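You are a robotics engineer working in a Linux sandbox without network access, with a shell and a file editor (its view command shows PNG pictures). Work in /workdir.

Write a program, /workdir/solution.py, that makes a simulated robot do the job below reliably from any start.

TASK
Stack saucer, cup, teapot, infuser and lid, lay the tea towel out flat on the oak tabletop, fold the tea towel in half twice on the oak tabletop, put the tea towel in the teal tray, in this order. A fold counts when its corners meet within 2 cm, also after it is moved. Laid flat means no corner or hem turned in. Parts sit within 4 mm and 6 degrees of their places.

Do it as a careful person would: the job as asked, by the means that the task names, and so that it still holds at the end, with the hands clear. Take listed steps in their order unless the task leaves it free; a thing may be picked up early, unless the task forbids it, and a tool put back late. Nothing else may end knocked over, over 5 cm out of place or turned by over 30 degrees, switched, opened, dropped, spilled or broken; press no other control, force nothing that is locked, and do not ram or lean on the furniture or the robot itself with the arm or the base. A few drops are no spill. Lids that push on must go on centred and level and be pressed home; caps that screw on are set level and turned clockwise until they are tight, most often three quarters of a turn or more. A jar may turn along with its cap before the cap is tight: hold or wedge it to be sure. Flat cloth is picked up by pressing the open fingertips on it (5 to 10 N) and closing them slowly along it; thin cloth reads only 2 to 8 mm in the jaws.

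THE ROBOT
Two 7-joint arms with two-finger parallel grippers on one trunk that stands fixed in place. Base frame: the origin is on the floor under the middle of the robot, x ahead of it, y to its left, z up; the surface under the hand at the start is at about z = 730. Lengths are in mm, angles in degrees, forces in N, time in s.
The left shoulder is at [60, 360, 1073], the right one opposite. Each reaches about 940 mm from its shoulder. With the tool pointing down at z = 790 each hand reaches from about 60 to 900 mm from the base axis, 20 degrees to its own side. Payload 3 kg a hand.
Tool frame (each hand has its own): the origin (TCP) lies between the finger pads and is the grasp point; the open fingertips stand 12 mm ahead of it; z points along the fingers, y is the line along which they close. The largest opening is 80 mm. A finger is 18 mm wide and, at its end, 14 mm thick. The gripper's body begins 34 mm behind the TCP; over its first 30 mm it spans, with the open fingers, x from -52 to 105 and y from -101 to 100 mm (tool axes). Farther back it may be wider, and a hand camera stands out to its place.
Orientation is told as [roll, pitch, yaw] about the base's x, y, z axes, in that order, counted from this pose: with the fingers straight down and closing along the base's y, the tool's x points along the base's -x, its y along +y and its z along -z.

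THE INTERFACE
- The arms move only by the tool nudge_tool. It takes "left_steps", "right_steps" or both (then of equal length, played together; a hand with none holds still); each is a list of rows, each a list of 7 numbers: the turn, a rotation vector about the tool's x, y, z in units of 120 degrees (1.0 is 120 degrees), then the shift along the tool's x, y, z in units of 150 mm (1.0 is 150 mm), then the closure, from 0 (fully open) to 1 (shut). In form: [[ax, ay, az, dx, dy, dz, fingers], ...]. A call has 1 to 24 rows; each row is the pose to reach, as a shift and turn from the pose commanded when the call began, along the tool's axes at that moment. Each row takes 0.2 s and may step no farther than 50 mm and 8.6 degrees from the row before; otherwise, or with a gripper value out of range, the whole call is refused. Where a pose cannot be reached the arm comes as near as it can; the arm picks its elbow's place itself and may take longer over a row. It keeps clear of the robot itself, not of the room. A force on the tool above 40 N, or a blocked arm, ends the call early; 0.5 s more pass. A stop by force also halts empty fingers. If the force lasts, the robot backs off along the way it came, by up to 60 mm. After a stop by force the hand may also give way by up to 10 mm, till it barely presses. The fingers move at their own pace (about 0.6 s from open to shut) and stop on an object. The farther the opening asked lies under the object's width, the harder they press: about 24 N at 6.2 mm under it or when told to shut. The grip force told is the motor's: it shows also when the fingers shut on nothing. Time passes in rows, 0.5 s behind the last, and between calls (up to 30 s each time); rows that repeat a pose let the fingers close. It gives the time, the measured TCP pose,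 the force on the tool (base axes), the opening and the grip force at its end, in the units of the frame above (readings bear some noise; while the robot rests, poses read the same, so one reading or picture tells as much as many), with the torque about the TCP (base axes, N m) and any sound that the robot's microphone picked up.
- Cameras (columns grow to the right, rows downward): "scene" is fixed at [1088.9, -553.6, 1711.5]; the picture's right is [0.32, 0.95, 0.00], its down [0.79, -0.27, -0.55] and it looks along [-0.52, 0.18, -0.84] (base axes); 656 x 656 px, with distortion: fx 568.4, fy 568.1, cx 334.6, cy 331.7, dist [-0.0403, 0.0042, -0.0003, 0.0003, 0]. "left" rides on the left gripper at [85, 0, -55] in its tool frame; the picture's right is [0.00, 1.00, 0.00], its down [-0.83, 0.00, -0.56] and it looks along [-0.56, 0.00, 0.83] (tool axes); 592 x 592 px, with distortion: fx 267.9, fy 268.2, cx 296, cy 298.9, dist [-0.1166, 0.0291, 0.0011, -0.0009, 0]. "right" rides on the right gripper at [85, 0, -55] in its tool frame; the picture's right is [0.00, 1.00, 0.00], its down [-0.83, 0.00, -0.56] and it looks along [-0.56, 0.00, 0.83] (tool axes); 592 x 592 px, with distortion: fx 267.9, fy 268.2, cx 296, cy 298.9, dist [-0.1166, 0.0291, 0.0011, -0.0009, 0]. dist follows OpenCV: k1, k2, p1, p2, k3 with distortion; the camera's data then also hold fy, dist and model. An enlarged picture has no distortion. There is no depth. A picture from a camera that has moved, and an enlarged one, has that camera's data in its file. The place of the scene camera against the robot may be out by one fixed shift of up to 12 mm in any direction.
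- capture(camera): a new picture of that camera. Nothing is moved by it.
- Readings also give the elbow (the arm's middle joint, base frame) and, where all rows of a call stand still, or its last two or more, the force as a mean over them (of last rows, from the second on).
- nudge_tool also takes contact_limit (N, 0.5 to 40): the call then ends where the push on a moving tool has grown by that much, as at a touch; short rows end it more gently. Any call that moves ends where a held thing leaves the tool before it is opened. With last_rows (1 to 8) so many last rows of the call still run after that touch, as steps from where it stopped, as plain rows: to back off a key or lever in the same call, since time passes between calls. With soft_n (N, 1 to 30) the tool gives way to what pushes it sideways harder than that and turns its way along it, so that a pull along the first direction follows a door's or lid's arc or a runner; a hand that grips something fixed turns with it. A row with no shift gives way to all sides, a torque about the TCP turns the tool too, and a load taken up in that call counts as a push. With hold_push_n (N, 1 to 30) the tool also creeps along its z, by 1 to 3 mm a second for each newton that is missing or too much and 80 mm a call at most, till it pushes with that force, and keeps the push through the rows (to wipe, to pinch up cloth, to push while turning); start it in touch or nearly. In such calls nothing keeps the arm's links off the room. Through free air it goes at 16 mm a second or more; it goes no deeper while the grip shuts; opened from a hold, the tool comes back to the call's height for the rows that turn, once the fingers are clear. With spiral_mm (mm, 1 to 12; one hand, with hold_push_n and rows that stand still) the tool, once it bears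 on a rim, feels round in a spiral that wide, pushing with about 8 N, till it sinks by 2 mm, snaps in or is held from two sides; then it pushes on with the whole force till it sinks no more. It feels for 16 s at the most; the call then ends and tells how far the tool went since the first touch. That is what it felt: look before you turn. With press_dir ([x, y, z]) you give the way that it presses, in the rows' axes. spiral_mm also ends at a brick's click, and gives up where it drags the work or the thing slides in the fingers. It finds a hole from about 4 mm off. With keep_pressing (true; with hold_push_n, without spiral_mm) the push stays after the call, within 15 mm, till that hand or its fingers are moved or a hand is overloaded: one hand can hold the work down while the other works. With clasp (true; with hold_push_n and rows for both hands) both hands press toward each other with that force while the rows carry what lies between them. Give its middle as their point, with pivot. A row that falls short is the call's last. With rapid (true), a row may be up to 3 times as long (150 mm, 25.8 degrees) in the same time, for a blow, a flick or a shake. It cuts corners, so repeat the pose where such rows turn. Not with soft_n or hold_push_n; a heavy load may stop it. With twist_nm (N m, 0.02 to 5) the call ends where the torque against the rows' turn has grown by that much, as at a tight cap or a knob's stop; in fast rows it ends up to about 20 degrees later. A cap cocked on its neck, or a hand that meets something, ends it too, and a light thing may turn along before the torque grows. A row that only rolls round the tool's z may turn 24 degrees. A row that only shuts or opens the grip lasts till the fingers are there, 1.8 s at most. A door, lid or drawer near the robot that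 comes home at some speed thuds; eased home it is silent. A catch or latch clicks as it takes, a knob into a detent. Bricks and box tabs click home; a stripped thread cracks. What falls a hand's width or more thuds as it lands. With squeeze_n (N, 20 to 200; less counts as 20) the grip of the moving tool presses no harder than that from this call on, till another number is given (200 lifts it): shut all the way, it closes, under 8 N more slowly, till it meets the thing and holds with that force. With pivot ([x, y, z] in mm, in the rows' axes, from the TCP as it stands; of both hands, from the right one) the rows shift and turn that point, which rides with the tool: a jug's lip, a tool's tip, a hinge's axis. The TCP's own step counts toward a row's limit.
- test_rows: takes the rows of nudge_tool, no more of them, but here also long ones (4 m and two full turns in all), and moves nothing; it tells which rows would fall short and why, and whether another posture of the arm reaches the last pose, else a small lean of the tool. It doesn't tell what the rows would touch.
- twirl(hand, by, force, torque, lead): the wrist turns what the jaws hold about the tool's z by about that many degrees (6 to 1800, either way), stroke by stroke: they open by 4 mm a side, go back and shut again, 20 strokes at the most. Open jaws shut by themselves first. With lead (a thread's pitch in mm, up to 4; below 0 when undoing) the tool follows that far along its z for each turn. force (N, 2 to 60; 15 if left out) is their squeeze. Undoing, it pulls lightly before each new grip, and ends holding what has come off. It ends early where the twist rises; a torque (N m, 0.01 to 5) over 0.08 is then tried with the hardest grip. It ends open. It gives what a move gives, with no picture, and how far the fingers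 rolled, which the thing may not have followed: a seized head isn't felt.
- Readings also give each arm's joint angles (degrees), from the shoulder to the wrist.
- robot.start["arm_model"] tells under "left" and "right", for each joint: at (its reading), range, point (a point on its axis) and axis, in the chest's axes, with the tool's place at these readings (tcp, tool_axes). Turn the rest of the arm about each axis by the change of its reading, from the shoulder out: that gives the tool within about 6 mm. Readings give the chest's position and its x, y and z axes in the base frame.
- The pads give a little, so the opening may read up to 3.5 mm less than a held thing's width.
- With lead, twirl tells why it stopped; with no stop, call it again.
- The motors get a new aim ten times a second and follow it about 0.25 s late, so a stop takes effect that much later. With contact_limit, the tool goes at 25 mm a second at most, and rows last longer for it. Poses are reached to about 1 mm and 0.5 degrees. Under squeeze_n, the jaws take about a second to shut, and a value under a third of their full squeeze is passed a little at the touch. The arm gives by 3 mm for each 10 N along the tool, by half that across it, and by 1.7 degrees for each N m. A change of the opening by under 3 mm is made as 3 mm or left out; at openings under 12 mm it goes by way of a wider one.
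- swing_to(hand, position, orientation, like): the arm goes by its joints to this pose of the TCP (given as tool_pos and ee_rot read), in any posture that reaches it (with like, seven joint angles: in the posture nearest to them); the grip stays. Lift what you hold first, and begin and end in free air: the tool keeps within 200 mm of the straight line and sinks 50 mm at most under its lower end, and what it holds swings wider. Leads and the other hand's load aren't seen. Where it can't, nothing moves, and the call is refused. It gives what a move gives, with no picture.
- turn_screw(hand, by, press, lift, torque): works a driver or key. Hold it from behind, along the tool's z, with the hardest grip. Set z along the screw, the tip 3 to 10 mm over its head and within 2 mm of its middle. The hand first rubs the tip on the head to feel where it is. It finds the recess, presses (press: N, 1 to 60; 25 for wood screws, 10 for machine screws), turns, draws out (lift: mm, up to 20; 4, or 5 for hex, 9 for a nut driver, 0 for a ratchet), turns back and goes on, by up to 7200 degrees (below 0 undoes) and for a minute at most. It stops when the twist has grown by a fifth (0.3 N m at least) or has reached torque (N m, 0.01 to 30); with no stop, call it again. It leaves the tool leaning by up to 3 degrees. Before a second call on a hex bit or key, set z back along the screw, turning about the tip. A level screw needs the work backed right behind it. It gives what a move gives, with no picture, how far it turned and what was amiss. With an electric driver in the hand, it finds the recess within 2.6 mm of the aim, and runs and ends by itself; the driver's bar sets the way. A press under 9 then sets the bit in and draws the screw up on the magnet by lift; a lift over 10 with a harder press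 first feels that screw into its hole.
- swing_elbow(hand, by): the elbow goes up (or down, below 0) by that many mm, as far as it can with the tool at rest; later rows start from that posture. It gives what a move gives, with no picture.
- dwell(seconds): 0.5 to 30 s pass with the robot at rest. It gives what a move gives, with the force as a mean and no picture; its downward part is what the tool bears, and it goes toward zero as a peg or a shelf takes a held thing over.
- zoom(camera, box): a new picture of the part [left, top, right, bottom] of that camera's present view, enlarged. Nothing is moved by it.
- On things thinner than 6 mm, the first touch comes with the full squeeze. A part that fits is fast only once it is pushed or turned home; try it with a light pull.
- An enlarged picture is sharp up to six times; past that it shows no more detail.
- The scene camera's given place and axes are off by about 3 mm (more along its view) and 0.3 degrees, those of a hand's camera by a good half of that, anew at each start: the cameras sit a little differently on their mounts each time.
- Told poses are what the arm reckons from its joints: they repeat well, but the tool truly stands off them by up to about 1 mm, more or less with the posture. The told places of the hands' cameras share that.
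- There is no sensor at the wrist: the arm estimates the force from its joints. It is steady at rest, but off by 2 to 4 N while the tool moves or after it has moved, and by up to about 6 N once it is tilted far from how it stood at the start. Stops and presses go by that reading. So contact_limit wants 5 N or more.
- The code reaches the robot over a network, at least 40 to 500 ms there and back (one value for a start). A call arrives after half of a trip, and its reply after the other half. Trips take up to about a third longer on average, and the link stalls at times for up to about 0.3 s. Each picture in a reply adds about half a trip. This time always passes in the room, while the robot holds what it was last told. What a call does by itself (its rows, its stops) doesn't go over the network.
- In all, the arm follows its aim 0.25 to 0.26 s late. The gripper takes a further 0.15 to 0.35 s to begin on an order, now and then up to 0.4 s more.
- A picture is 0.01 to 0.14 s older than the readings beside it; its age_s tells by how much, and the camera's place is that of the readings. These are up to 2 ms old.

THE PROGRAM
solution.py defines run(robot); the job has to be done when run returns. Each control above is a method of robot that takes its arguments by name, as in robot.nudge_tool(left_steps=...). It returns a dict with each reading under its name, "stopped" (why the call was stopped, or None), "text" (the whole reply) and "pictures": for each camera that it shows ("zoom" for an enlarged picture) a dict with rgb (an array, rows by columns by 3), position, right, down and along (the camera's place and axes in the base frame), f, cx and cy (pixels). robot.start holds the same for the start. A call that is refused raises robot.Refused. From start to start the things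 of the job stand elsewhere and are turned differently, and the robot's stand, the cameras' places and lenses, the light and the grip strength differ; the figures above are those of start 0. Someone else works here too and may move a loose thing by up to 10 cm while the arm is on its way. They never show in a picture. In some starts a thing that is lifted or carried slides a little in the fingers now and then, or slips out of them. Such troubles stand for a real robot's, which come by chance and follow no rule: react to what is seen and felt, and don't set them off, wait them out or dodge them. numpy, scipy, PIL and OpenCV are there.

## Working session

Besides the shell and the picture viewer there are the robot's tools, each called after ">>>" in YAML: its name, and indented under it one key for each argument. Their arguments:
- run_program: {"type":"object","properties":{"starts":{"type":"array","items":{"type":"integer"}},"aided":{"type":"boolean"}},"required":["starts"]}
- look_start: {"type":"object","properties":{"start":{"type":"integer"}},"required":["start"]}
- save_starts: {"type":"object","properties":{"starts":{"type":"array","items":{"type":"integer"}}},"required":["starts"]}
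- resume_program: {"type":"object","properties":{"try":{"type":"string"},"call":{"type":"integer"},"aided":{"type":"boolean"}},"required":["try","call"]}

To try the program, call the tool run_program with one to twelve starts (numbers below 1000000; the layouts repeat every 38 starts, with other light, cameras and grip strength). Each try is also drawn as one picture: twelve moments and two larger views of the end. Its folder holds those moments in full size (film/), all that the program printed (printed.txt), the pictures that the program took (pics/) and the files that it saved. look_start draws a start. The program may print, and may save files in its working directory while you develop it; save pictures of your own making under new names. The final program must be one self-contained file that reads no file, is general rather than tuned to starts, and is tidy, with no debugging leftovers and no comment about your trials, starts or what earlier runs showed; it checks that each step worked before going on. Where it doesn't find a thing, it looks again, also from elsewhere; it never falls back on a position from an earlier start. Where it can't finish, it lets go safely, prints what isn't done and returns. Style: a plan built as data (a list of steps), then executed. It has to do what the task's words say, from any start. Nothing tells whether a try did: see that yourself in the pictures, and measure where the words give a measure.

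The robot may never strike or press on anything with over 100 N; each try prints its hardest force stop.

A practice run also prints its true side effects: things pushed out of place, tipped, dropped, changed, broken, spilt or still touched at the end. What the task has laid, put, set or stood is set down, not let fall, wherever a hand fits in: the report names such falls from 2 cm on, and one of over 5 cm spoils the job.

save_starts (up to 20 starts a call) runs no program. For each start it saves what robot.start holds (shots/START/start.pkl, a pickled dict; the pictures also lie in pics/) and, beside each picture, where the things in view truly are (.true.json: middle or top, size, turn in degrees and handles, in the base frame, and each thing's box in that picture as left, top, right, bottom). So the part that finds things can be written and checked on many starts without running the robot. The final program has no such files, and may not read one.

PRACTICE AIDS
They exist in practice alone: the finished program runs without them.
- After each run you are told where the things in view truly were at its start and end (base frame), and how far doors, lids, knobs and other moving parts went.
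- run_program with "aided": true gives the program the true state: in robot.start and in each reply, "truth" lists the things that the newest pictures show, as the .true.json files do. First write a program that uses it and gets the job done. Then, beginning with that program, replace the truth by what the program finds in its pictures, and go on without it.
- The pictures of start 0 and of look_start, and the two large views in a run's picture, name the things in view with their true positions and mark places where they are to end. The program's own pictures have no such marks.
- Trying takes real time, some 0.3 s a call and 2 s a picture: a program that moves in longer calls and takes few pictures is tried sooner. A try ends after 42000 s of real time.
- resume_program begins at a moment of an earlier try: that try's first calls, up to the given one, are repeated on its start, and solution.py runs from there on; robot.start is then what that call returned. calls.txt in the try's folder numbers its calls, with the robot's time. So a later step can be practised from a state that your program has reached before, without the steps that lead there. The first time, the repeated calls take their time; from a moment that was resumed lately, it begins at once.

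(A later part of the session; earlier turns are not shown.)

```bash
cd /workdir; cat dev/cloth.py
```

```text
# ---------------------------------------------------------------- seeing the towel

TOWEL = np.array([392.0, 270.0])


def yellowness(view):
    red, yellow, _ = np.moveaxis(view.tones, -1, 0)
    return (ramp(yellow - red, 0.28, 0.62) * ramp(red, -0.2, -0.05)).astype(np.float32)


def outer_contour(mask):
    """The columns and rows round a mask's largest patch."""
    return max(cv2.findContours(mask.astype(np.uint8), cv2.RETR_EXTERNAL, cv2.CHAIN_APPROX_NONE)[0], key=len)[:, 0]


@dataclass
class Tip:
    """A pointed place of the outline, with ways to pinch it: a cost, the middle and the tool's yaw."""
    point: np.ndarray
    angle: float
    pinches: list


class Outline:
    """The towel as it shows from above: its area, its middle, and points 2 mm apart round its rim."""
    CELL = 1.5

    def __init__(self, views, table):
        points = table.grid(TABLE_HALF[0] + 45.0, TABLE_HALF[1], self.CELL, 2.0)[:-int(45.0 / self.CELL)]
        cover, count = pooled(views, [yellowness(view) for view in views], points)
        labels, number = ndimage.label(ndimage.binary_opening(ndimage.gaussian_filter(cover, 0.7) > 0.5))
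        sizes = np.bincount(labels.ravel(), minlength=2)[1:] * self.CELL ** 2
        if sizes.max() < 1500.0:
            raise Failed("the towel was not seen")
        mask = ndimage.binary_fill_holes(labels == np.argmax(sizes) + 1)
        self.area, self.middle = mask.sum() * self.CELL ** 2, points[mask].mean(0)
        columns, rows = outer_contour(mask).T
        rim = ndimage.gaussian_filter1d(points[rows, columns], 1.0, axis=0, mode="wrap")
        length = np.cumsum(norm(rim - np.roll(rim, 1, 0)))
        chosen = np.searchsorted(length, np.arange(0.0, length[-1], 2.0))
        self.rim, self.sure = rim[chosen], ndimage.binary_erosion(count > 0, iterations=3, border_value=1)[rows, columns][chosen]
        if np.cross(self.rim, np.roll(self.rim, -1, 0))[:, 2].sum() < 0:
            self.rim, self.sure = self.rim[::-1], self.sure[::-1]
        self.rim += np.cross(unit(np.roll(self.rim, -2, 0) - np.roll(self.rim, 2, 0)), UP) * self.CELL / 2

    def tips(self):
        rim, count = self.rim, len(self.rim)
        ahead, behind = np.roll(rim, -18, 0) - rim, np.roll(rim, 18, 0) - rim
        angle = (heading(behind) - heading(ahead)) % 360.0
        sharpest = (angle == ndimage.minimum_filter1d(angle, 31, mode="wrap")) & (angle < 140.0)
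        tips = []
        for i in np.flatnonzero(sharpest & ndimage.minimum_filter1d(self.sure, 31, mode="wrap")):
            pinches = []
            for way in (1, -1):
                near, middle, far, across = (rim[(i + way * k) % count] for k in (4, 15, 27, -15))
                inward = np.cross(UP, unit(far - near)) * way
                point = middle + inward * min(12.0, norm(across - middle) / 2)
                pinches += [(abs(skew) / 4.0, point, heading(inward) + skew) for skew in (0.0, -20.0, 20.0)]
            inward = unit(unit(ahead[i]) + unit(behind[i]))
            pinches += [(12.0, rim[i] + inward * 34.0, heading(inward) + 90.0), (18.0, rim[i] + inward * 34.0, heading(inward))]
            tips.append(Tip(rim[i], angle[i], pinches))
        return tips

    def box(self, angle):
        """The frame and the size of the rectangle that the rim follows, with u nearest to this heading."""
        centre, _, turned = cv2.minAreaRect(self.rim[:, :2].astype(np.float32))
        frame = Frame((*centre, 0.0), angle + wrap(turned - angle, 90.0))
        for _ in range(3):
            local = frame.local(self.rim)[:, :2]
            half, sides, slopes = np.abs(local).max(0), np.zeros((2, 2)), []
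            for axis, sign in product((0, 1), (-1, 1)):
                on = (local[:, axis] * sign > half[axis] / 2) & (np.abs(local[:, 1 - axis]) < 0.7 * half[1 - axis])
                along, out = local[on, 1 - axis], local[on, axis]
                if on.sum() < 10:
                    return frame, 2 * half
                sides[axis, (sign + 1) // 2] = np.median(out)
                slopes.append((np.polyfit(along, out, 1)[0] * (1 if axis else -1), half[1 - axis] ** 2))
            slope = np.average(np.array(slopes)[:, 0], weights=np.array(slopes)[:, 1])
            frame = Frame(frame.at(*sides.mean(1)), frame.angle + np.degrees(np.arctan(slope)))
        return frame, sides[:, 1] - sides[:, 0]

    def edges_across(self, frame, u, band=25.0):
        """Where the rim lies on both sides of a frame's u axis, near this place along it."""
        local = frame.local(self.rim)
        near = local[np.abs(local[:, 0] - u) < band, 1]
        if not (np.any(near < 0) and np.any(near > 0)):
            raise Failed("the towel has lost its shape")
        return np.array([np.median(near[near < 0]), np.median(near[near > 0])])

    def dents(self, frame, size):
        """How far the rim stays from each corner of a rectangle, and its deepest dent anywhere."""
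        corners = frame.at(size[0] / 2 * np.array([-1, -1, 1, 1]), size[1] / 2 * np.array([-1, 1, -1, 1]), 2.0)
        return norm(self.rim - corners[:, None]).min(1), -frame.outside(size / 2, self.rim).min()

    def bluntness(self, frame, size):
        """How far the rim stays from the point where its two straight runs would meet, at each corner."""
        local, gaps = frame.local(self.rim)[:, :2], []
        for signs in product((-1, 1), repeat=2):
            inside = size / 2 - local * signs
            runs = [inside[(inside[:, axis] < 25.0) & (np.abs(inside[:, 1 - axis] - 42.0) < 17.0), axis] for axis in (0, 1)]
            gaps.append(norm(inside - [np.median(run) for run in runs]).min() if all(map(len, runs)) else np.inf)
        return np.array(gaps)


def see_towel(job, closely=False):
    """The outline of the towel on the table. Closely takes two looks from right above it."""
    views = []
    for place in (job.towel, job.table.at(-120.0, -150.0), job.table.at(-120.0, 120.0), job.table.at(100.0, 0.0)):
        if closely and not views:
            hand = job.hover(place, 360.0)
            views.append(job.capture(hand))
            job.turn_half_round(hand)
            views.append(job.capture(hand))
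        else:
            views.append(job.look(place, 430.0))
        try:
            outline = Outline(views, job.table)
        except Failed:
            continue
        job.towel = outline.middle
        note('towel', outline)
        if outline.sure.mean() > 0.97 or len(views) > 3:
            return outline
    raise Lost("the towel was not found")


def scene_width(job, frame):
    """How wide the scene camera shows the towel across a frame's u axis, near its centre, where no arm hides it."""
    view, points = job.capture("scene"), frame.grid(30.0, 220.0, 5.0, 2.0)
    cover, seen = view.sample(yellowness(view), points)
    for hand in HANDS:
        offsets = posed_balls(hand, *job.rig.aim[hand]) - points[..., None, :]
        seen &= np.all(norm(np.cross(offsets, unit(view.origin - points)[..., None, :])) > BALLS + 15.0, -1)
    hidden = ~seen & (np.abs(frame.local(points)[..., 1]) < TOWEL[1] / 2)
    note('hidden', hidden.mean())
    return 5.0 * np.median(np.sum((cover > 0.5) & seen | hidden, 1))


def lower_tips(view, guess):
    """Rays to the lowest places of the hanging towel's outline in a picture, with the outline's angle at each.

    Cloth seen edge-on is pale, so the outline takes in whatever is faintly yellow and joins the plainly yellow part.
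    """
    across = np.cross(unit(at_height(guess - view.origin, 0.0)), UP)
    points = guess + np.arange(-200.0, 200.0)[:, None] * across + np.arange(-150.0, 310.0)[:, None, None] * UP
    tones, seen = view.sample(view.tones, points)
    red, yellow, _ = np.moveaxis(tones, -1, 0)
    labels = ndimage.label(seen & (yellow - red > 0.45) & (red > -0.1))[0]
    plain = np.isin(labels, np.flatnonzero(np.bincount(labels.ravel())[1:] > 300) + 1)
    if not plain.any():
        raise Failed("the hanging towel was not seen")
    tint, away = yellow - 0.7 * np.abs(red), ndimage.distance_transform_edt(~plain)
    faint = seen & (away < 55.0) & (tint > np.median(tint[(away > 25.0) & (away < 90.0)]) + 0.1)
    tips = []
    for mask in (plain, faint | plain):
        labels = ndimage.label(mask, np.ones((3, 3)))[0]
        rim = outer_contour(labels == np.argmax(np.bincount(labels[plain])))
        before, after = (unit(np.roll(rim, way * 14, 0) - rim) for way in (1, -1))
        angle = np.degrees(np.arccos(np.clip(np.sum(before * after, -1), -1.0, 1.0)))
        height = rim[:, 1] + angle / 8.0
        lowest = (height == ndimage.minimum_filter1d(height, 41, mode="wrap")) & (height < height.min() + 70.0)
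        tips += [(unit(points[rim[i, 1], rim[i, 0]] - view.origin), angle[i])
                 for i in sorted(np.flatnonzero(lowest), key=height.take)[:3]]
    return tips


def lowest_point(views, guess):
    """The lowest place of the hanging towel on which the views agree, and whether it is plainly a corner."""
    sightings, options = [[(view.origin, *tip) for tip in lower_tips(view, guess)] for view in views], []
    for some in [sightings, *combinations(sightings, 2)]:
        for origins, rays, angles in (zip(*tips) for tips in product(*some)):
            off_ray = [np.eye(3) - np.outer(ray, ray) for ray in rays]
            point = np.linalg.solve(sum(off_ray), sum(x @ origin for x, origin in zip(off_ray, origins)))
            apart = max(norm(x @ (point - origin)) for x, origin in zip(off_ray, origins))
            doubt = 8.0 * apart if some is sightings else 24.0 * apart + 60.0
            cost = point[2] + doubt + max(angles) / 4.0 + IMPOSSIBLE * (norm(point - guess) > 330.0)
            options.append((cost, point, doubt < 100.0 and max(angles) < 130.0))
    return min(options, key=lambda option: option[0])[1:]


# ---------------------------------------------------------------- handling cloth

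@dataclass
class Grip:
    """How to pinch: the push, the fingers' gap when set down and when the pleat stands, and their rise then.

    They close through the gaps in shut only till they bear on the pleat, since a hard squeeze makes layers slide on
    each other. A pleat that reads thinner than least has not taken every layer.
    """
    push: float
    gap: float
    narrow: float
    rise: float
    shut: tuple
    least: float = 0.6


NIP = Grip(9.0, 42.0, 14.0, 3.0, (0.0,))
WIDE_NIP = Grip(9.0, 56.0, 16.0, 3.0, (0.0,))
ONE_LAYER = Grip(9.0, 50.0, 18.0, 3.5, (3.3,))
TWO_LAYERS = Grip(16.0, 54.0, 20.0, 2.0, (1.5,), 2.9)
SCOOP = Grip(9.0, 60.0, 22.0, 3.0, (12.0, 8.6, 5.3, 2.0), 2.9)


def clear_of_trays(job, points):
    return np.minimum(job.tray.outside(TRAY_HALF, points), job.tea_tray.outside(TEA_TRAY_HALF, points))


def clear_of_china(job, points, radius=0.0):
    """How far points, or level discs round them, are from the tea things with their handles."""
    room = np.inf
    for part, placing in job.placings.items():
        reach = max([part.radius] + [r for r, _ in part.limbs]) / 2 + part.radius / 2
        beside = norm((points - placing.foot)[..., :2]) - reach - radius
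        room = np.minimum(room, np.maximum(beside, points[..., 2] - placing.foot[2] - part.height))
    return room


def arm_room(job, hand, p, axes):
    """How far a whole arm stays above the trays and off the tea things."""
    undersides = posed_balls(hand, p, axes) - UP * BALLS[:, None]
    return min(clear_of_china(job, undersides, BALLS).min(), undersides[:, 2].min() - TABLE_Z - TRAY_RIM)


def asides(stage):
    """How two hands that are close lean their tools toward each other, which keeps the arms apart.

    Hands that stand back to back, with their cameras outward, need little of that.
    """
    if len(stage) == 1:
        return dict.fromkeys(stage, 0.0)
    line = at_height(stage["right"][0] - stage["left"][0], 0.0)
    inward = {"left": unit(line), "right": -unit(line)}
    backs = sum(ramp(np.sum(bearing(stage[hand][1]) * inward[hand], -1), 0.8, 0.95) for hand in HANDS)
    lean = 0.36 * ramp(304.0 - 62.0 * backs - norm(line), 0.0, 55.0)
    return {hand: inward[hand] * lean[..., None] for hand in HANDS}


def poses_of(stage):
    return {hand: (stage[hand][0], leant_for_reach(hand, *stage[hand], aside)) for hand, aside in asides(stage).items()}


def headroom(job, p, pointing, yaw):
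    """How far the lower corners of the gripper's body stay above the table and off the trays."""
    camera, across = tool_sides(pointing, yaw)
    corners = np.array([p - 34.0 * pointing + x * camera + y * across for x, y, z in HAND_BODY if z == -34.0])
    heights = corners[..., 2] - TABLE_Z
    return np.min([np.maximum(frame.outside(half, corners), heights - top) for frame, half, top in (
        (job.table, TABLE_HALF, 0.0), (job.tray, TRAY_HALF, TRAY_RIM + 6.0), (job.tea_tray, TEA_TRAY_HALF, TEA_TRAY_RIM + 6.0))], (0, 1))


def stage_cost(job, stage, upright=30.0):
    """The cost of hands at places, given as {hand: (positions, yaws)} for any number of candidates at once."""
    cost, arms = 0.0, []
    for hand, aside in asides(stage).items():
        p, yaw = stage[hand]
        pointing, reached = pointing_for_reach(hand, p, aside)
        arms.append(arm_balls(hand, p, pointing, yaw))
        cost = cost + upright * (1.0 - np.sum(pointing * unit(aside - UP), -1)) + ~reached * IMPOSSIBLE
        cost = cost + lacking(160.0 - np.abs(wrist_roll(hand, p, yaw)), 25.0, 4.0) + column_cost(arms[-1])
        room = clear_of_china(job, arms[-1][..., :6, :] - UP * 35.0, 45.0).min(-1)
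        cost = cost + lacking(room, 35.0, 4.0) + lacking(room, 20.0, 1.0)
        cost = cost + lacking(headroom(job, p, pointing, yaw), 11.0, 0.3)
        for frame, half, rim in ((job.tray, TRAY_HALF, TRAY_RIM), (job.tea_tray, TEA_TRAY_HALF, TEA_TRAY_RIM)):
            cost = cost + lacking(np.maximum(frame.outside(half, p), p[..., 2] - TABLE_Z - rim + 28.0), 55.0, 1.5)
        cost = cost + lacking(p[..., 0], 230.0) + lacking(-job.table.local(p)[..., 0], 125.0 - TABLE_HALF[0], 2.0)
    return cost + crowding(*arms, *(SHOULDER[other(hand)][None] for hand in stage if len(stage) == 1))


def candidate(index, shape, stage):
    """One candidate's stage out of a stage of many."""
    return {hand: (np.broadcast_to(p, (*shape, 3))[index], np.broadcast_to(yaw, shape)[index])
            for hand, (p, yaw) in stage.items()}


def legs_through(job, stages):
    """Legs through stages, with the tools leant for reach. Two hands turn round each other without parting."""
    now = {hand: (p, yaw_of(axes)) for hand, (p, axes) in job.rig.aim.items()}
    legs = []
    for stage in stages:
        rolls = {hand: [wrist_roll(hand, *now[hand]), wrist_roll(hand, *stage[hand])] for hand in stage}
        parts = max(max(abs(rolls[hand][1] - rolls[hand][0]) / 60.0, norm(p - now[hand][0]) / 170.0)
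                    for hand, (p, _) in stage.items())
        for share in np.linspace(0.0, 1.0, int(parts) + 2)[1:]:
            places = {hand: now[hand][0] + (p - now[hand][0]) * share for hand, (p, _) in stage.items()}
            if len(stage) == 2:
                spans = [at_height(x["left"][0] - x["right"][0], 0.0) for x in (now, stage)]
                angle = heading(spans[0]) + wrap(heading(spans[1]) - heading(spans[0])) * share
                half = bearing(angle) * np.interp(share, (0, 1), norm(spans)) / 2
                middle = (places["left"] + places["right"]) / 2
                places = {hand: at_height(middle + half * side, places[hand][2]) for hand, side in zip(HANDS, (1, -1))}
            legs.append(poses_of({hand: (p, np.interp(share, (0, 1), rolls[hand]) - wrist_roll(hand, p, 0.0))
                                  for hand, p in places.items()}))
        now.update(stage)
    return legs


def choose(job, what, costs, legs_of):
    """The index of the cheapest candidate whose legs clear everything and pass a dry run."""
    order, posts = np.argsort(costs, axis=None), job.posts()
    job.rig.raise_elbows(*HANDS)
    for flat in order[RANKS[RANKS < len(order)]]:
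        index = np.unravel_index(flat, costs.shape)
        if costs[index] < IMPOSSIBLE:
            legs = legs_of(index)
            rows = job.rig.samples(legs, 60.0, 30.0)[1:]
            room = min((job.clearance(p, axes, 20.0, posts) for row in rows for p, axes, _ in row.values()), default=np.inf)
            note('choose', what[:22], costs[index], room, [(hand[0], job.table.local(p).astype(int), int(wrap(yaw_of(y) - job.table.angle))) for hand, (p, y) in legs[-1].items()] if room > 8 else '')
            if room > 8.0 and job.rig.can(legs):
                return index
    raise Stuck("no way was found to " + what)


def convey(job, stages, step=40.0):
    """Takes the cloth through stages and checks that the hands still have it."""
    arrived = job.rig.play(legs_through(job, stages), step=step, persist=4, slack=28.0)
    note('convey', 'towel')
    if not all(job.holds(hand) for stage in stages for hand in stage):
        raise Failed("the towel slipped out of the fingers")
    if not arrived:
        raise Stuck("the hands did not get through with the towel")


def raised(job, hands, h):
    """The stage in which the hands have risen, if need be, to a height above the table."""
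    aims = {hand: job.rig.aim[hand] for hand in hands}
    return {hand: (at_height(p, max(p[2], TABLE_Z + h)), yaw_of(axes)) for hand, (p, axes) in aims.items()}


def press_poses(job, hand, ways, gap):
    """Costs and poses for setting both fingertips on the cloth, from ways to do so: a cost, the middle and the yaw.

    Close to its shoulder an arm is folded and chatters as it presses, the more so with the tool upright.
    """
    posts, options = job.posts(), []
    for (extra, point, yaw), half_turn, lean in product(ways, (0.0, 180.0), (0.0, 10.0, -10.0, 20.0, -20.0, 30.0, -30.0)):
        axes = tool_axes(yaw + half_turn, lean)
        p = at_height(point, TABLE_Z + 2.0 - TIP * axes[2, 2] + 9.0 * abs(axes[2, 0]))
        folded = ramp(450.0 - norm((p - SHOULDER[hand])[:2]), 0.0, 70.0)
        cost = extra + job.pose_cost(hand, p, axes, gap, posts) + abs(lean) + folded * (20.0 if lean else 45.0)
        if cost < IMPOSSIBLE:
            options.append((cost + job.turn_cost(hand, p, axes) / 4, {hand: (p, axes)}))
    return options


def press_pairs(job, ways, gap):
    """The same for both hands at once, from each hand's ways."""
    options = [press_poses(job, hand, ways[hand], gap) for hand in HANDS]
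    if not all(options):
        return []
    left, right = (np.array([posed_balls(hand, *poses[hand]) for _, poses in some]) for hand, some in zip(HANDS, options))
    crowds = crowding(left[:, None], right) / 2
    return [(a[0] + b[0] + crowd, {**a[1], **b[1]})
            for (a, b), crowd in zip(product(*options), crowds.ravel()) if crowd < IMPOSSIBLE / 2]


def reachable(job, options, gap):
    """The poses of the cheapest option (cost, {hand: pose}) that a dry run finds a way to, and up from."""
    options = sorted((option for option in options if option[0] < IMPOSSIBLE), key=lambda option: option[0])
    for rank in RANKS[RANKS < len(options)]:
        poses = options[rank][1]
        job.park(*(hand for hand in HANDS if hand not in poses or rank > 2))
        lifted = poses_of({hand: (p + UP * 140.0, yaw_of(axes)) for hand, (p, axes) in poses.items()})
        if job.rig.can(job.legs_to(above(poses, gap)) + [poses, lifted]):
            note('reach', rank, options[rank][0], [(hand[0], job.table.local(p)[:2], yaw_of(axes) - job.table.angle, np.degrees(np.arccos(-axes[2, 2] * 0.999999))) for hand, (p, axes) in poses.items()])
            return poses
    raise Failed("the hands do not get to the towel")


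def above(poses, gap):
    return {hand: (p + UP * 60.0, axes, gap) for hand, (p, axes) in poses.items()}


def press(job, poses, gap, force, narrow=None):
    """Presses the open fingertips on the cloth at poses ({hand: (position, axes)}) and may slowly change their gap."""
    rig, job.outline = job.rig, None
    job.go(above(poses, gap))
    rig.play([{hand: (p + UP * h,) for hand, (p, _) in poses.items()} for h in (16.0, 9.0, 5.0)], step=24.0)
    downs = {hand: -axes[2] for hand, (_, axes) in poses.items()}
    alike = np.ptp(list(downs.values()), axis=0).max() < 0.2
    for hands in [list(poses)] if alike else [[hand] for hand in poses]:
        down = [float(x) for x in unit(sum(downs[hand] for hand in hands))]
        for rest in (6, 2, 2):
            legs = [dict(dict.fromkeys(hands, ()), rows=rest)]
            if narrow:
                legs.append(dict(dict.fromkeys(hands, (None, None, narrow)), rows=int(abs(gap - narrow) / 4.0)))
            rig.play(legs, persist=2, hold_push_n=force, press_dir=down)
            if "passed its limit" not in (rig.reading["stopped"] or ""):
                break
            rig.gap.update({hand: rig.width(hand) for hand in hands})


def pinch(job, poses, grip):
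    """Gathers a pleat at poses, takes the pressure off and closes on it. Tells whether every hand has it."""
    rig = job.rig
    job.cornered -= set(poses)
    press(job, poses, grip.gap, grip.push, grip.narrow)
    note('gathered', 'towel')
    rig.play([dict({hand: (rig.aim[hand][0] + UP * (grip.rise + 0.45 * grip.push),) for hand in poses}, rows=2)], persist=1)
    rig.settle(*poses)
    for gap in grip.shut:
        rig.play([dict(dict.fromkeys(poses, (None, None, gap)), rows=3 if gap == grip.shut[0] else 1), dict.fromkeys(poses, ())], persist=2)
        note('pinch', gap, [(rig.width(hand), rig.reading[hand + '_finger_force']) for hand in poses], 'towel')
        if all(rig.reading[hand + "_finger_force"] > 3.0 for hand in poses):
            break
    return all(rig.width(hand) > grip.least for hand in poses)


def release(job, hands, gap=50.0, onward=()):
    """Opens the hands and lifts them away, after going onward through any stages, which tips the pleat over."""
    rig = job.rig
    if not hands:
        return
    job.cornered -= set(hands)
    rig.play([dict.fromkeys(hands, (None, None, gap))])
    legs = legs_through(job, onward) or [{hand: (rig.aim[hand][0] + UP * 8.0,) for hand in hands}]
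    rig.play(legs + [{hand: (pose[0] + UP * 80.0,) for hand, pose in legs[-1].items()}], step=30.0, persist=2)


def stretch(job, longest):
    """Parts the hands slowly until the cloth between them is taut. Gives how far apart they then are."""
    rig = job.rig
    span = rig.aim["left"][0] - rig.aim["right"][0]
    outward = unit(span) * max(longest - norm(span), 6.0) / 2
    stage = {hand: (rig.aim[hand][0] + outward * side, yaw_of(rig.aim[hand][1])) for hand, side in zip(HANDS, (1, -1))}
    rig.play([poses_of(stage)], step=10.0, contact_limit=6.0)
    note('stretch', norm(rig.pose("left")[0] - rig.pose("right")[0]), 'towel')
    return norm(rig.pose("left")[0] - rig.pose("right")[0])
```

```bash
cd /workdir; cat dev/fold.py dev/main.py dev/job.py
```

```text
# ---------------------------------------------------------------- folding

INSET = 21.0
SCOOP_IN = 18.0
INTO_TRAY = ((160.0, 120.0), (85.0, 125.0), (18.0, 100.0), (-43.0, 55.0), (-39.0, 28.0))
PACKET = TOWEL / 2
HEADINGS = np.arange(-180.0, 180.0, 15.0)


def fold_path(low, brush):
    """The crease's way down, as distances from its end and heights. The hems first brush the table, then trail."""
    return ((low + brush + 30.0, low + 30.0), (low + brush + 10.0, low + 7.0), (low + 10.0, low - 12.0),
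            (0.45 * low, 0.6 * low), (0.0, 27.0), (-45.0, 35.0))


@dataclass
class Fold:
    """How a fold is made: the grip, the way down, the size that it gives, and how taut the crease is pulled.

    The half that comes to lie below takes the longer way round the bend, so the pinch leaves it an allowance.
    """
    grip: Grip
    path: tuple
    size: np.ndarray
    pull: float
    allowance: float


FIRST_FOLD = Fold(ONE_LAYER, fold_path(194.0, 55.0), TOWEL / (2, 1) + 4.0, 0.0, 2.2)
SECOND_FOLD = Fold(TWO_LAYERS, fold_path(120.0, 85.0), PACKET[::-1] + 4.0, 3.0, 4.0)


def off_free_table(job, points, margin):
    """A cost for cloth that lies at these points, near a tray or the table's edge."""
    room = np.minimum(clear_of_trays(job, points), -job.table.outside(TABLE_HALF, points))
    return lacking(room, margin, 3.0) + lacking(job.tray.outside(TRAY_HALF, points), 2.0 * margin, 5.0)


def piece_cost(job, middles, angles, size):
    """The same for whole rectangles of this size, with their first side along the headings."""
    return np.max([off_free_table(job, middles + bearing(angles) * u * size[0] + bearing(angles + 90.0) * v * size[1], 16.0)
                   for u, v in product((-0.5, 0.0, 0.5), repeat=2)], 0)


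def creasing_cost(job, middles, angles, length):
    """How badly the hands, back to back, could pinch the ends of lines of this length."""
    costs = []
    for line in (angles, angles + 180.0):
        half, places = bearing(line) * (length / 2 - INSET), at_height(middles, TABLE_Z + 22.0)
        costs.append(stage_cost(job, {"left": (places - half, line), "right": (places + half, line + 180.0)}, 300.0))
    return np.minimum(*costs)


def move_folded(job, frame, goal):
    """Slides the folded towel by its middle from one frame to another, and looks at it there."""
    turned = wrap(goal.angle - frame.angle)
    slide(job, [(0.0, frame.centre, frame.angle + yaw) for yaw in (0.0, 90.0)], goal.centre - frame.centre, turned)
    job.towel, job.crease = goal.centre, job.crease + turned
    job.outline = see_towel(job, closely=True); miss(job, 'slid')


def check_fold(job, wanted):
    """Checks that the towel's outline is the rectangle that a fold of this size gives."""
    frame, size = job.outline.box(job.crease)
    corners, deepest = job.outline.dents(frame, size)
    note('fold', job.table.local(job.towel), job.table.local(frame.centre), frame.angle - job.table.angle, size, corners, deepest, job.outline.area / wanted.prod(), np.ptp(job.outline.edges_across(frame, 30.0 - size[0] / 2, 15.0)), 'towel'); miss(job, 'fold'); study(job)
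    if np.any(np.abs(size - wanted) > (10.0, 15.0)) or max(corners.max(), deepest) > 12.5:
        raise Failed("the towel's edges do not meet")


def line_options(job, ends, gap):
    """Costs and poses for pinching both ends of a line, at best with the hands back to back."""
    angle, options = heading(ends[1] - ends[0]), []
    for first in HANDS:
        for cost, poses in press_pairs(job, {first: [(0.0, ends[0], angle)], other(first): [(0.0, ends[1], angle)]}, gap):
            facing = sum(np.dot(axes[:, 0], np.mean(ends, 0) - p) > 0.0 for p, axes in poses.values())
            options.append((cost + 15.0 * facing, poses))
    return options


def bring_within_reach(job, frame, size):
    """Slides the towel to where both hands can pinch its middle line, the frame's u, if they can't do so well here."""
    def pinching(there):
        ends = there.at(np.array([-1.0, 1.0]) * (size[0] / 2 - INSET), 0.0)
        return min((cost for cost, _ in line_options(job, ends, 60.0)), default=IMPOSSIBLE)

    middles, angles = job.table.grid(220.0, 140.0, 20.0)[:, :, None], frame.angle + np.arange(-90.0, 91.0, 15.0)
    moving = 60.0 + piece_cost(job, middles, angles, size) + norm(middles - frame.centre) / 10.0 + np.abs(angles - frame.angle) / 5.0
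    best, goal = pinching(frame), None
    for flat in np.argsort(moving + creasing_cost(job, middles, angles, size[0]), axis=None)[RANKS[:10]]:
        i, j, k = np.unravel_index(flat, moving.shape)
        there = Frame(middles[i, j, 0], angles[k])
        if moving[i, j, k] < best:
            best, goal = min((best, goal), (moving[i, j, k] + pinching(there), there), key=lambda option: option[0])
    note('within', best)
    if goal:
        move_folded(job, frame, goal)


def plan_fold(job, hang, path, outlook):
    """Chooses how the hands, as they stand, lay down a towel that hangs so far; outlook gives the costs of what follows."""
    aim = job.rig.aim
    line = aim["right"][0] - aim["left"][0]
    span = norm(line)
    grid = np.meshgrid(np.arange(-260.0, 201.0, 20.0), np.arange(-160.0, 141.0, 20.0), HEADINGS, (1.0, -1.0))
    u, v, angle, side = (x.ravel() for x in grid)
    grips = [yaw_of(aim[hand][1]) - heading(line) for hand in HANDS]
    lays = Lays(*job.table.at(u, v).T[:2], job.table.angle + angle, side, *grips)
    turned = np.abs(wrap(lays.angle - heading(line)))
    costs = turned / 6.0 + norm(lays.at(0.0, path[0][0]) - at_height(aim["left"][0] + line / 2, TABLE_Z)) / 25.0
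    costs += piece_cost(job, lays.at(0.0, (path[1][0] - 10.0) / 2), lays.angle, (span + 2 * INSET, path[1][0] + 10.0))
    best = np.flatnonzero((costs < 100.0) & (turned < 125.0))
    lays = lays[best]
    stages = lays.stages(span, path)
    costs = costs[best] + sum(stage_cost(job, stages[i], upright) for i, upright in ((0, 50.0), (2, 50.0), (4, 150.0), (5, 10.0))) / 2
    for hand in HANDS:
        roll = wrist_roll(hand, *stages[0][hand]) - wrist_roll(hand, aim[hand][0], yaw_of(aim[hand][1]))
        costs += IMPOSSIBLE * (np.abs(roll) > 170.0)
    costs += outlook(lays.at(0.0, hang / 2 - 16.0), lays.onward())
    lift = raised(job, HANDS, path[0][1] + 5.0)
    return lays[choose(job, "lay the fold down", costs, lambda index: legs_through(job, [lift] + lays[index].stages(span, path)))]


def lay_fold(job, lay, path, pull):
    """Lifts the pinched line, pulling it taut by so much, till both halves hang together, and lays them down."""
    line = job.rig.aim["right"][0] - job.rig.aim["left"][0]
    lift = {hand: (p + unit(line) * side * pull / 2, yaw)
            for side, (hand, (p, yaw)) in zip((-1, 1), raised(job, HANDS, path[0][1] + 5.0).items())}
    *stages, tipping = lay.stages(norm(line) + pull, path)
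    convey(job, [lift], step=30.0); miss(job, 'hang', lay.onward())
    convey(job, stages, step=28.0); miss(job, 'down', lay.onward())
    release(job, HANDS, 24.0, [tipping])


def fold(job, angle, way, outlook):
    """Folds the towel on the middle line that runs about along a heading, and checks the outline that this gives.

    A pleat that has not taken every layer is smoothed out and made again with a harder push.
    """
    grip = way.grip
    for push in grip.push + np.array([0.0, 5.0, 8.0]):
        frame, size = job.outline.box(angle)
        reach = size[0] / 2 - INSET
        ends = [frame.at(u, job.outline.edges_across(frame, u * 0.8).mean()) for u in (-reach, reach)]
        note('ends', [job.table.local(e) for e in ends], 'towel')
        poses = reachable(job, line_options(job, ends, grip.gap), grip.gap)
        job.go(above(poses, grip.gap))
        lay = plan_fold(job, way.size[0], way.path, outlook)
        back = bearing(heading(poses["right"][0] - poses["left"][0]) + 90.0 * lay.side)
        poses = {hand: (p + back * way.allowance, axes) for hand, (p, axes) in poses.items()}
        if pinch(job, poses, replace(grip, push=push)):
            break
        miss(job, 'thin')
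        release(job, HANDS, grip.narrow)
        press(job, poses, grip.narrow, push, grip.gap + 6.0)
        release(job, HANDS, grip.gap + 6.0)
        job.outline = see_towel(job, closely=True); miss(job, 'smoothed')
    else:
        raise Failed("the towel's middle line was not gripped")
    miss(job, 'pinched', heading(-back))
    job.crease = float(lay.onward())
    lay_fold(job, lay, way.path, way.pull)
    job.towel = lay.at(0.0, way.size[0] / 2 - 16.0)
    job.outline = see_towel(job, closely=True)
    check_fold(job, way.size)


def fold_across(job):
    """Folds the flat towel so that its short edges meet, at best with its far end on top, since that may curl up."""
    def outlook(middles, creases):
        return np.minimum(creasing_cost(job, middles, creases, PACKET[0]), 80.0) + 10.0 * bearing(creases) @ job.table.u + 10.0

    fold(job, job.table.angle + 90.0, FIRST_FOLD, outlook)


def tray_frame(job):
    """The teal tray's frame, with v pointing to the free part of the table."""
    return Frame(job.tray.centre, job.table.angle + wrap(job.tray.angle - job.table.angle, 180.0))


def boarding_cost(job, middles, creases):
    """How far packets lie from the place beside the tray, with the crease toward it, from which they go in."""
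    tray = tray_frame(job)
    return np.minimum(np.abs(wrap(creases - tray.angle + 90.0)) / 2.0, 25.0) + norm(middles - tray.at(0.0, 220.0)) / 15.0


def fold_again(job):
    """Folds the towel at right angles to its first crease."""
    bring_within_reach(job, *job.outline.box(job.crease))
    fold(job, job.crease, SECOND_FOLD, partial(boarding_cost, job))


def board_tray(job, tray):
    """Takes the packet by its last crease and draws it over the rim into the tray. Tells whether it was gripped."""
    frame, size = job.outline.box(job.crease)
    if abs(wrap(frame.angle - tray.angle + 90.0)) > 20.0 or abs(tray.local(frame.centre)[0]) > 50.0:
        move_folded(job, frame, Frame(tray.at(0.0, 225.0), tray.angle - 90.0))
        frame, size = job.outline.box(job.crease)
    grip = frame.at(size[0] / 2 - SCOOP_IN, 0.0)
    options = [option for hand in HANDS for option in press_poses(job, hand, [(0.0, grip, frame.angle + 90.0)], SCOOP.gap)]

    def stages_of(poses):
        (hand, (p, axes)), = poses.items()
        yaw = yaw_of(axes) + tray.angle - 90.0 - frame.angle
        return [{hand: (p + UP * 25.0, yaw_of(axes))}] + [{hand: (tray.at(0.0, v, h), yaw)} for v, h in INTO_TRAY]

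    poses = reachable(job, [(cost + sum(stage_cost(job, x) for x in stages_of(poses)[1:4]), poses) for cost, poses in options], SCOOP.gap)
    gripped = pinch(job, poses, SCOOP)
    miss(job, 'scoop')
    if gripped:
        convey(job, stages_of(poses)[:3], step=20.0); miss(job, 'rim'); convey(job, stages_of(poses)[3:], step=20.0); miss(job, 'in')
        job.towel = tray.centre
    release(job, list(poses), 26.0)
    return gripped


def put_away(job):
    """Puts the packet in the tray and checks that it lies there as it was folded."""
    see_tray(job)
    tray = tray_frame(job)
    for _ in range(3):
        if board_tray(job, tray):
            break
        job.outline = see_towel(job, closely=True)
        check_fold(job, SECOND_FOLD.size)
    else:
        raise Failed("the packet was not gripped")
    job.outline = see_towel(job, closely=True)
    frame, size = job.outline.box(tray.angle - 90.0)
    note('tray', tray.local(job.outline.rim).min(0)[:2], tray.local(job.outline.rim).max(0)[:2], size, *job.outline.dents(frame, size), 'towel'); miss(job, 'tray'); study(job)
    if tray.outside(TRAY_HALF, job.outline.rim).max() > 3.0 or job.outline.area < 0.85 * PACKET.prod():
        raise Failed("the towel does not lie inside the tray")


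# ---------------------------------------------------------------- the plan

@dataclass
class Step:
    """What is to be done, by which action, how often it may be tried, and how many steps to go back if it fails."""
    what: str
    action: object
    tries: int
    back: int = 0


PLAN = [
    Step("find the table and the things on it", survey, 2),
    Step("stand the cup on the saucer", partial(stack, part=CUP, base=SAUCER), 4),
    Step("stand the teapot on the cup", partial(stack, part=TEAPOT, base=CUP), 4),
    Step("put the infuser in the teapot", partial(stack, part=INFUSER, base=TEAPOT), 4),
    Step("put the lid on the infuser", partial(stack, part=LID, base=INFUSER), 4),
    Step("find where the teal tray leaves room", see_tray, 1),
    Step("lay the tea towel out flat", lay_flat, 16),
    Step("fold the tea towel in half", fold_across, 5, back=1),
    Step("fold the tea towel in half again", fold_again, 4, back=2),
    Step("put the tea towel in the teal tray", put_away, 3, back=3),
]


def leave(job):
    """Sets down whatever the hands still hold and takes them clear."""
    for action in (set_down_cloth, lambda job: job.park("left"), lambda job: job.park("right")):
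        try:
            action(job)
        except (Failed, job.rig.robot.Refused) as failure:
            print("While leaving:", failure)


def run(robot):
    job, index, tries = Job(robot), 0, [0] * len(PLAN)
    begin(job)
    while index < len(PLAN) and tries[index] < PLAN[index].tries and go_on(job, PLAN[index]):
        step = PLAN[index]
        tries[index] += 1
        try:
            step.action(job)
            index = again(job, index + 1, tries)
        except Exception as failure:
            note('FAILED', step.what, failure, job.rig.reading['time_s']); crash(failure)
            job.failures.append(failure)
            if isinstance(failure, Lost):
                break
            index -= step.back
    leave(job)
    for step in PLAN[index:]:
        print("Not done:", step.what)


# ---------------------------------------------------------------- the workplace

RANKS = np.array([0, 1, 2, 3, 5, 7, 10, 15, 22, 32, 50, 80, 120, 200])
EASY_POSTURE = [-30.0, -42.0, -20.0, 148.0, -14.0, 70.0, 12.0]


class Failed(Exception):
    """A step did not come out as it should."""


class Stuck(Failed):
    """The arms find no way to go on from where they are."""


class Lost(Failed):
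    """A thing is nowhere on the table, so trying again is of no use."""


class Job:
    """The robot together with what it has found out about the table."""

    def __init__(self, robot):
        self.rig = Rig(robot)
        self.table = self.tray = self.tea_tray = None
        self.placings, self.homes, self.under = {}, {}, {}
        self.towel = self.outline = self.crease = None
        self.cornered, self.rounds, self.respread, self.winding = set(), 0, 0, 0.0
        self.failures = []

    def holds(self, hand):
        return self.rig.gap[hand] < 13.0 and self.rig.width(hand) > 0.6

    def free_hands(self):
        return [hand for hand in HANDS if not self.holds(hand)]

    def posts(self, skip=()):
        """What stands on the table, as upright cylinders: x, y, radius, top."""
        posts = [(0.0, 0.0, 0.0, 0.0)]
        for part, placing in self.placings.items():
            if part not in skip:
                posts.append((*placing.foot[:2], part.radius, placing.foot[2] + part.height))
                posts += [(*(placing.foot + bearing(placing.handle) * r)[:2], 8.0, placing.foot[2] + h + 6.0)
                          for r, h in part.limbs]
        for frame, half, height in ((self.tray, TRAY_HALF, TRAY_RIM), (self.tea_tray, TEA_TRAY_HALF, TEA_TRAY_RIM)):
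            if frame:
                rim = frame.grid(*half, half[0] / 8)
                posts += [(*p[:2], 6.0, TABLE_Z + height) for p in (*rim[0], *rim[-1], *rim[:, 0], *rim[:, -1])]
        return np.array(posts)

    def clearance(self, p, axes, gap, posts):
        """How far the hand stays from the posts, from the table and from whatever lies beyond its far edge."""
        points = hand_points(p, axes, gap)
        beside = norm(points[:, None, :2] - posts[:, :2]) - posts[:, 2]
        room = min(np.maximum(beside, points[:, None, 2] - posts[:, 3]).min(),
                   points[-len(HAND_BODY):, 2].min() - TABLE_Z)
        return min(room, TABLE_HALF[0] - self.table.local(points)[:, 0].max()) if self.table else room

    def pose_cost(self, hand, p, axes, gap, posts):
        """The arm's strain in a pose plus a cost for coming near anything, the other arm included if it is busy."""
        cost = strain(hand, p, axes)
        if cost < IMPOSSIBLE:
            room = self.clearance(p, axes, gap, posts)
            cost += 10.0 * lacking(room, 25.0) + (room < 4.0) * IMPOSSIBLE
            arm = posed_balls(other(hand), *self.rig.aim[other(hand)])
            balls = posed_balls(hand, p, axes)
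            cost += crowding(balls, arm if self.holds(other(hand)) else arm[-1:]) + column_cost(balls)
        return cost

    def turn_cost(self, hand, p, axes):
        """A small cost for the turn of the wrist that the way to a pose takes."""
        here, now = self.rig.aim[hand]
        return abs(wrist_roll(hand, p, yaw_of(axes)) - wrist_roll(hand, here, yaw_of(now))) / 30.0

    def way(self, hand, p, axes, gap):
        """The poses of the lowest way to a pose that passes over everything."""
        here, now = self.rig.aim[hand]
        posts = self.posts()
        for floor in np.arange(TABLE_Z + 60.0, TABLE_Z + 330.0, 40.0):
            start, goal = ((at_height(q, max(q[2], floor)), r) for q, r in ((here, now), (p, axes)))
            poses = self.rig.route(hand, start, goal, gap, 8)
            if all(self.clearance(q, r, OPEN, posts) > 25.0 for q, r, _ in poses):
                break
        return [start, *self.rig.route(hand, start, goal, gap), (p, axes)]

    def legs_to(self, goals):
        """The legs that take empty hands to poses, given as {hand: (position, axes, gap)}."""
        ways = {hand: self.way(hand, *goal) for hand, goal in goals.items()}
        return [dict(zip(ways, poses), rows=0) for poses in zip(*ways.values())] + [{hand: () for hand in goals}]

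    def go(self, goals):
        if not self.rig.play(self.legs_to(goals), persist=2):
            raise Stuck("the way of the " + " and the ".join(goals) + " hand was barred")

    def go_to_best(self, options):
        """Takes a hand to the cheapest option (cost, hand, position, axes) that a dry run finds a way to."""
        options = sorted((option for option in options if option[0] < IMPOSSIBLE), key=lambda option: option[0])
        for rank in RANKS[RANKS < len(options)]:
            _, hand, p, axes = options[rank]
            self.park(other(hand))
            if self.rig.can(self.legs_to({hand: (p, axes, OPEN)})):
                self.go({hand: (p, axes, OPEN)})
                return hand
        raise Failed("no hand gets to where it could look from")

    def park(self, *hands):
        """Takes those of these hands that are free out of the way, and brings an elbow back that has drifted."""
        goals = {}
        for hand in hands:
            angle = 50.0 if hand == "left" else -50.0
            p = at_height(SHOULDER[hand] + bearing(angle) * 350.0, 1090.0)
            if not self.holds(hand) and norm(self.rig.aim[hand][0] - p) > 20.0:
                goals[hand] = (p, tool_axes(angle), OPEN)
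        for _ in range(3):
            if not goals or self.rig.can(self.legs_to(goals)):
                break
            self.rig.raise_elbows(*HANDS)
            for hand in self.free_hands():
                self.back_away(hand)
        if goals:
            self.rig.play(self.legs_to(goals), persist=3)
        for hand, (p, axes, _) in goals.items():
            if norm(self.rig.aim[hand][0] - p) > 200.0:
                raise Stuck("the way of the %s hand was barred" % hand)
            if norm(self.rig.aim[hand][0] - p) > 5.0 or abs(self.rig.reading[hand + "_joint angles"][2]) > 55.0:
                self.rig.swing(hand, p, axes, EASY_POSTURE)

    def back_away(self, hand):
        """Moves a hand a little, the way that takes its arm farthest from the other one."""
        rig, posts, options = self.rig, self.posts(), []
        (p, axes), arm = rig.aim[hand], posed_balls(other(hand), *self.rig.aim[other(hand)])
        room = min(self.clearance(p, axes, rig.gap[hand], posts) - 1.0, 20.0)
        for angle, up in product(np.arange(0.0, 360.0, 30.0), (0.0, 60.0, 140.0)):
            q = p + bearing(angle) * 130.0 + UP * up
            pose = (q, leant_for_reach(hand, q, yaw_of(axes)))
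            if all(self.clearance(*row[hand], posts) > room for row in rig.samples([{hand: pose}], 30.0, 15.0)):
                options.append((strain(hand, *pose) - arm_gap(posed_balls(hand, *pose), arm), pose))
        options.sort(key=lambda option: option[0])
        for rank in RANKS[RANKS < len(options)]:
            if rig.can([{hand: options[rank][1]}]):
                rig.move(hand, options[rank][1])
                return

    def look(self, target, distance):
        """A picture of a point from above, by the hand that gets there best."""
        posts, options = self.posts(), []
        for hand, yaw, lean in product(self.free_hands(), np.arange(0.0, 360.0, 20.0), (-17.0, -8.0, 0.0, 10.0, 20.0, 30.0)):
            axes = tool_axes(yaw, lean)
            p = target - axes @ (unit((-0.3, 0.0, 1.0)) * distance + CAMERA_AT)
            cost = self.pose_cost(hand, p, axes, OPEN, posts) + self.turn_cost(hand, p, axes) + (lean + 17.0) / 2
            options.append((cost + norm(p - self.rig.aim[hand][0]) / 60.0, hand, p, axes))
        return self.capture(self.go_to_best(options))

    def hover(self, target, distance, hands=HANDS, last=None):
        """Takes a hand over a point, so that its wrist can turn half round there, to about the yaw last."""
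        posts, options = self.posts(), []
        for hand, yaw, lean in product(hands, np.arange(0.0, 360.0, 15.0), (0.0, -12.0, 12.0, -24.0, 24.0)):
            pair = [tool_axes(yaw + half_turn, lean, azimuth(hand, target)) for half_turn in (180.0, 0.0)]
            p = target - pair[0][:, 2] * distance
            cost = sum(self.pose_cost(hand, p, axes, OPEN, posts) for axes in pair) + abs(lean)
            cost += self.turn_cost(hand, p, pair[0]) + (0.0 if last is None else abs(wrap(yaw - last)) / 10.0)
            options.append((cost + norm(p - self.rig.aim[hand][0]) / 60.0, hand, p, pair[0]))
        return self.go_to_best(options)

    def turn_half_round(self, hand):
        """Two looks half a turn apart cancel how the camera sits on its mount."""
        p, axes = self.rig.aim[hand]
        roll = np.copysign(90.0, wrist_roll(hand, p, yaw_of(axes)))
        self.rig.move(hand, (p, axes @ turn(UP, roll)), (p, axes @ turn(UP, 2 * roll)), (), swing=20.0)

    def capture(self, camera):
        """A picture in white light; a camera's first one of the tabletop tells its colour cast."""
        view = self.rig.capture(camera)
        if self.table and camera not in self.rig.cast:
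            cast = colour_cast(view, self.table)
            if cast is not None:
                self.rig.cast[camera] = cast
                view.tones -= cast
        return view


def see_tray(job):
    """Finds the teal tray again, since it may have been moved."""
    views = []
    for place in (job.tray.centre, job.table.at(-60.0, -220.0), job.table.at(60.0, -240.0)):
        views.append(job.look(place, 400.0))
        tray = find_tray(views, job.table, tealness, TRAY_HALF, TRAY_RIM)
        if tray:
            note('tray seen', tray, job.tray)
            job.tray = tray
            return
    raise Failed("the teal tray was not found")


def survey(job):
    """Finds the table, the trays and the tea things."""
    rig = job.rig
    views = [rig.view(camera, picture) for camera, picture in rig.robot.start["pictures"].items()]
    job.table = job.table or find_table(views)
    if job.table is None:
        job.park(*HANDS)
        views += [rig.capture("scene")] + [job.look(np.array([520.0, y, TABLE_Z]), 420.0) for y in (-250.0, 250.0)]
        job.table = find_table(views)
    if job.table is None:
        raise Failed("the table was not found")
    views = [job.look(job.table.at(-60.0, v), 400.0) for v in (-220.0, 240.0)]
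    job.table = find_table(views + [rig.view("scene", rig.robot.start["pictures"]["scene"])]) or job.table
    for u, v in ((40.0, 280.0), (-60.0, 0.0), (-150.0, 300.0), (60.0, -240.0)):
        views.append(job.look(job.table.at(u, v), 370.0))
        job.tray = find_tray(views, job.table, tealness, TRAY_HALF, TRAY_RIM)
        job.tea_tray = find_tray(views, job.table, brownness, TEA_TRAY_HALF, TEA_TRAY_RIM)
        job.placings = search_parts(views, PARTS, job.table)
        if job.tray and job.tea_tray and len(job.placings) == len(PARTS):
            break
    else:
        raise Failed("a tray or one of the tea things was not found")
    for part in (CUP, TEAPOT):
        job.placings[part].handle = handle_heading(views, part, job.placings[part])
    job.capture("scene")
    job.towel = job.table.at(-60.0, 0.0)
```

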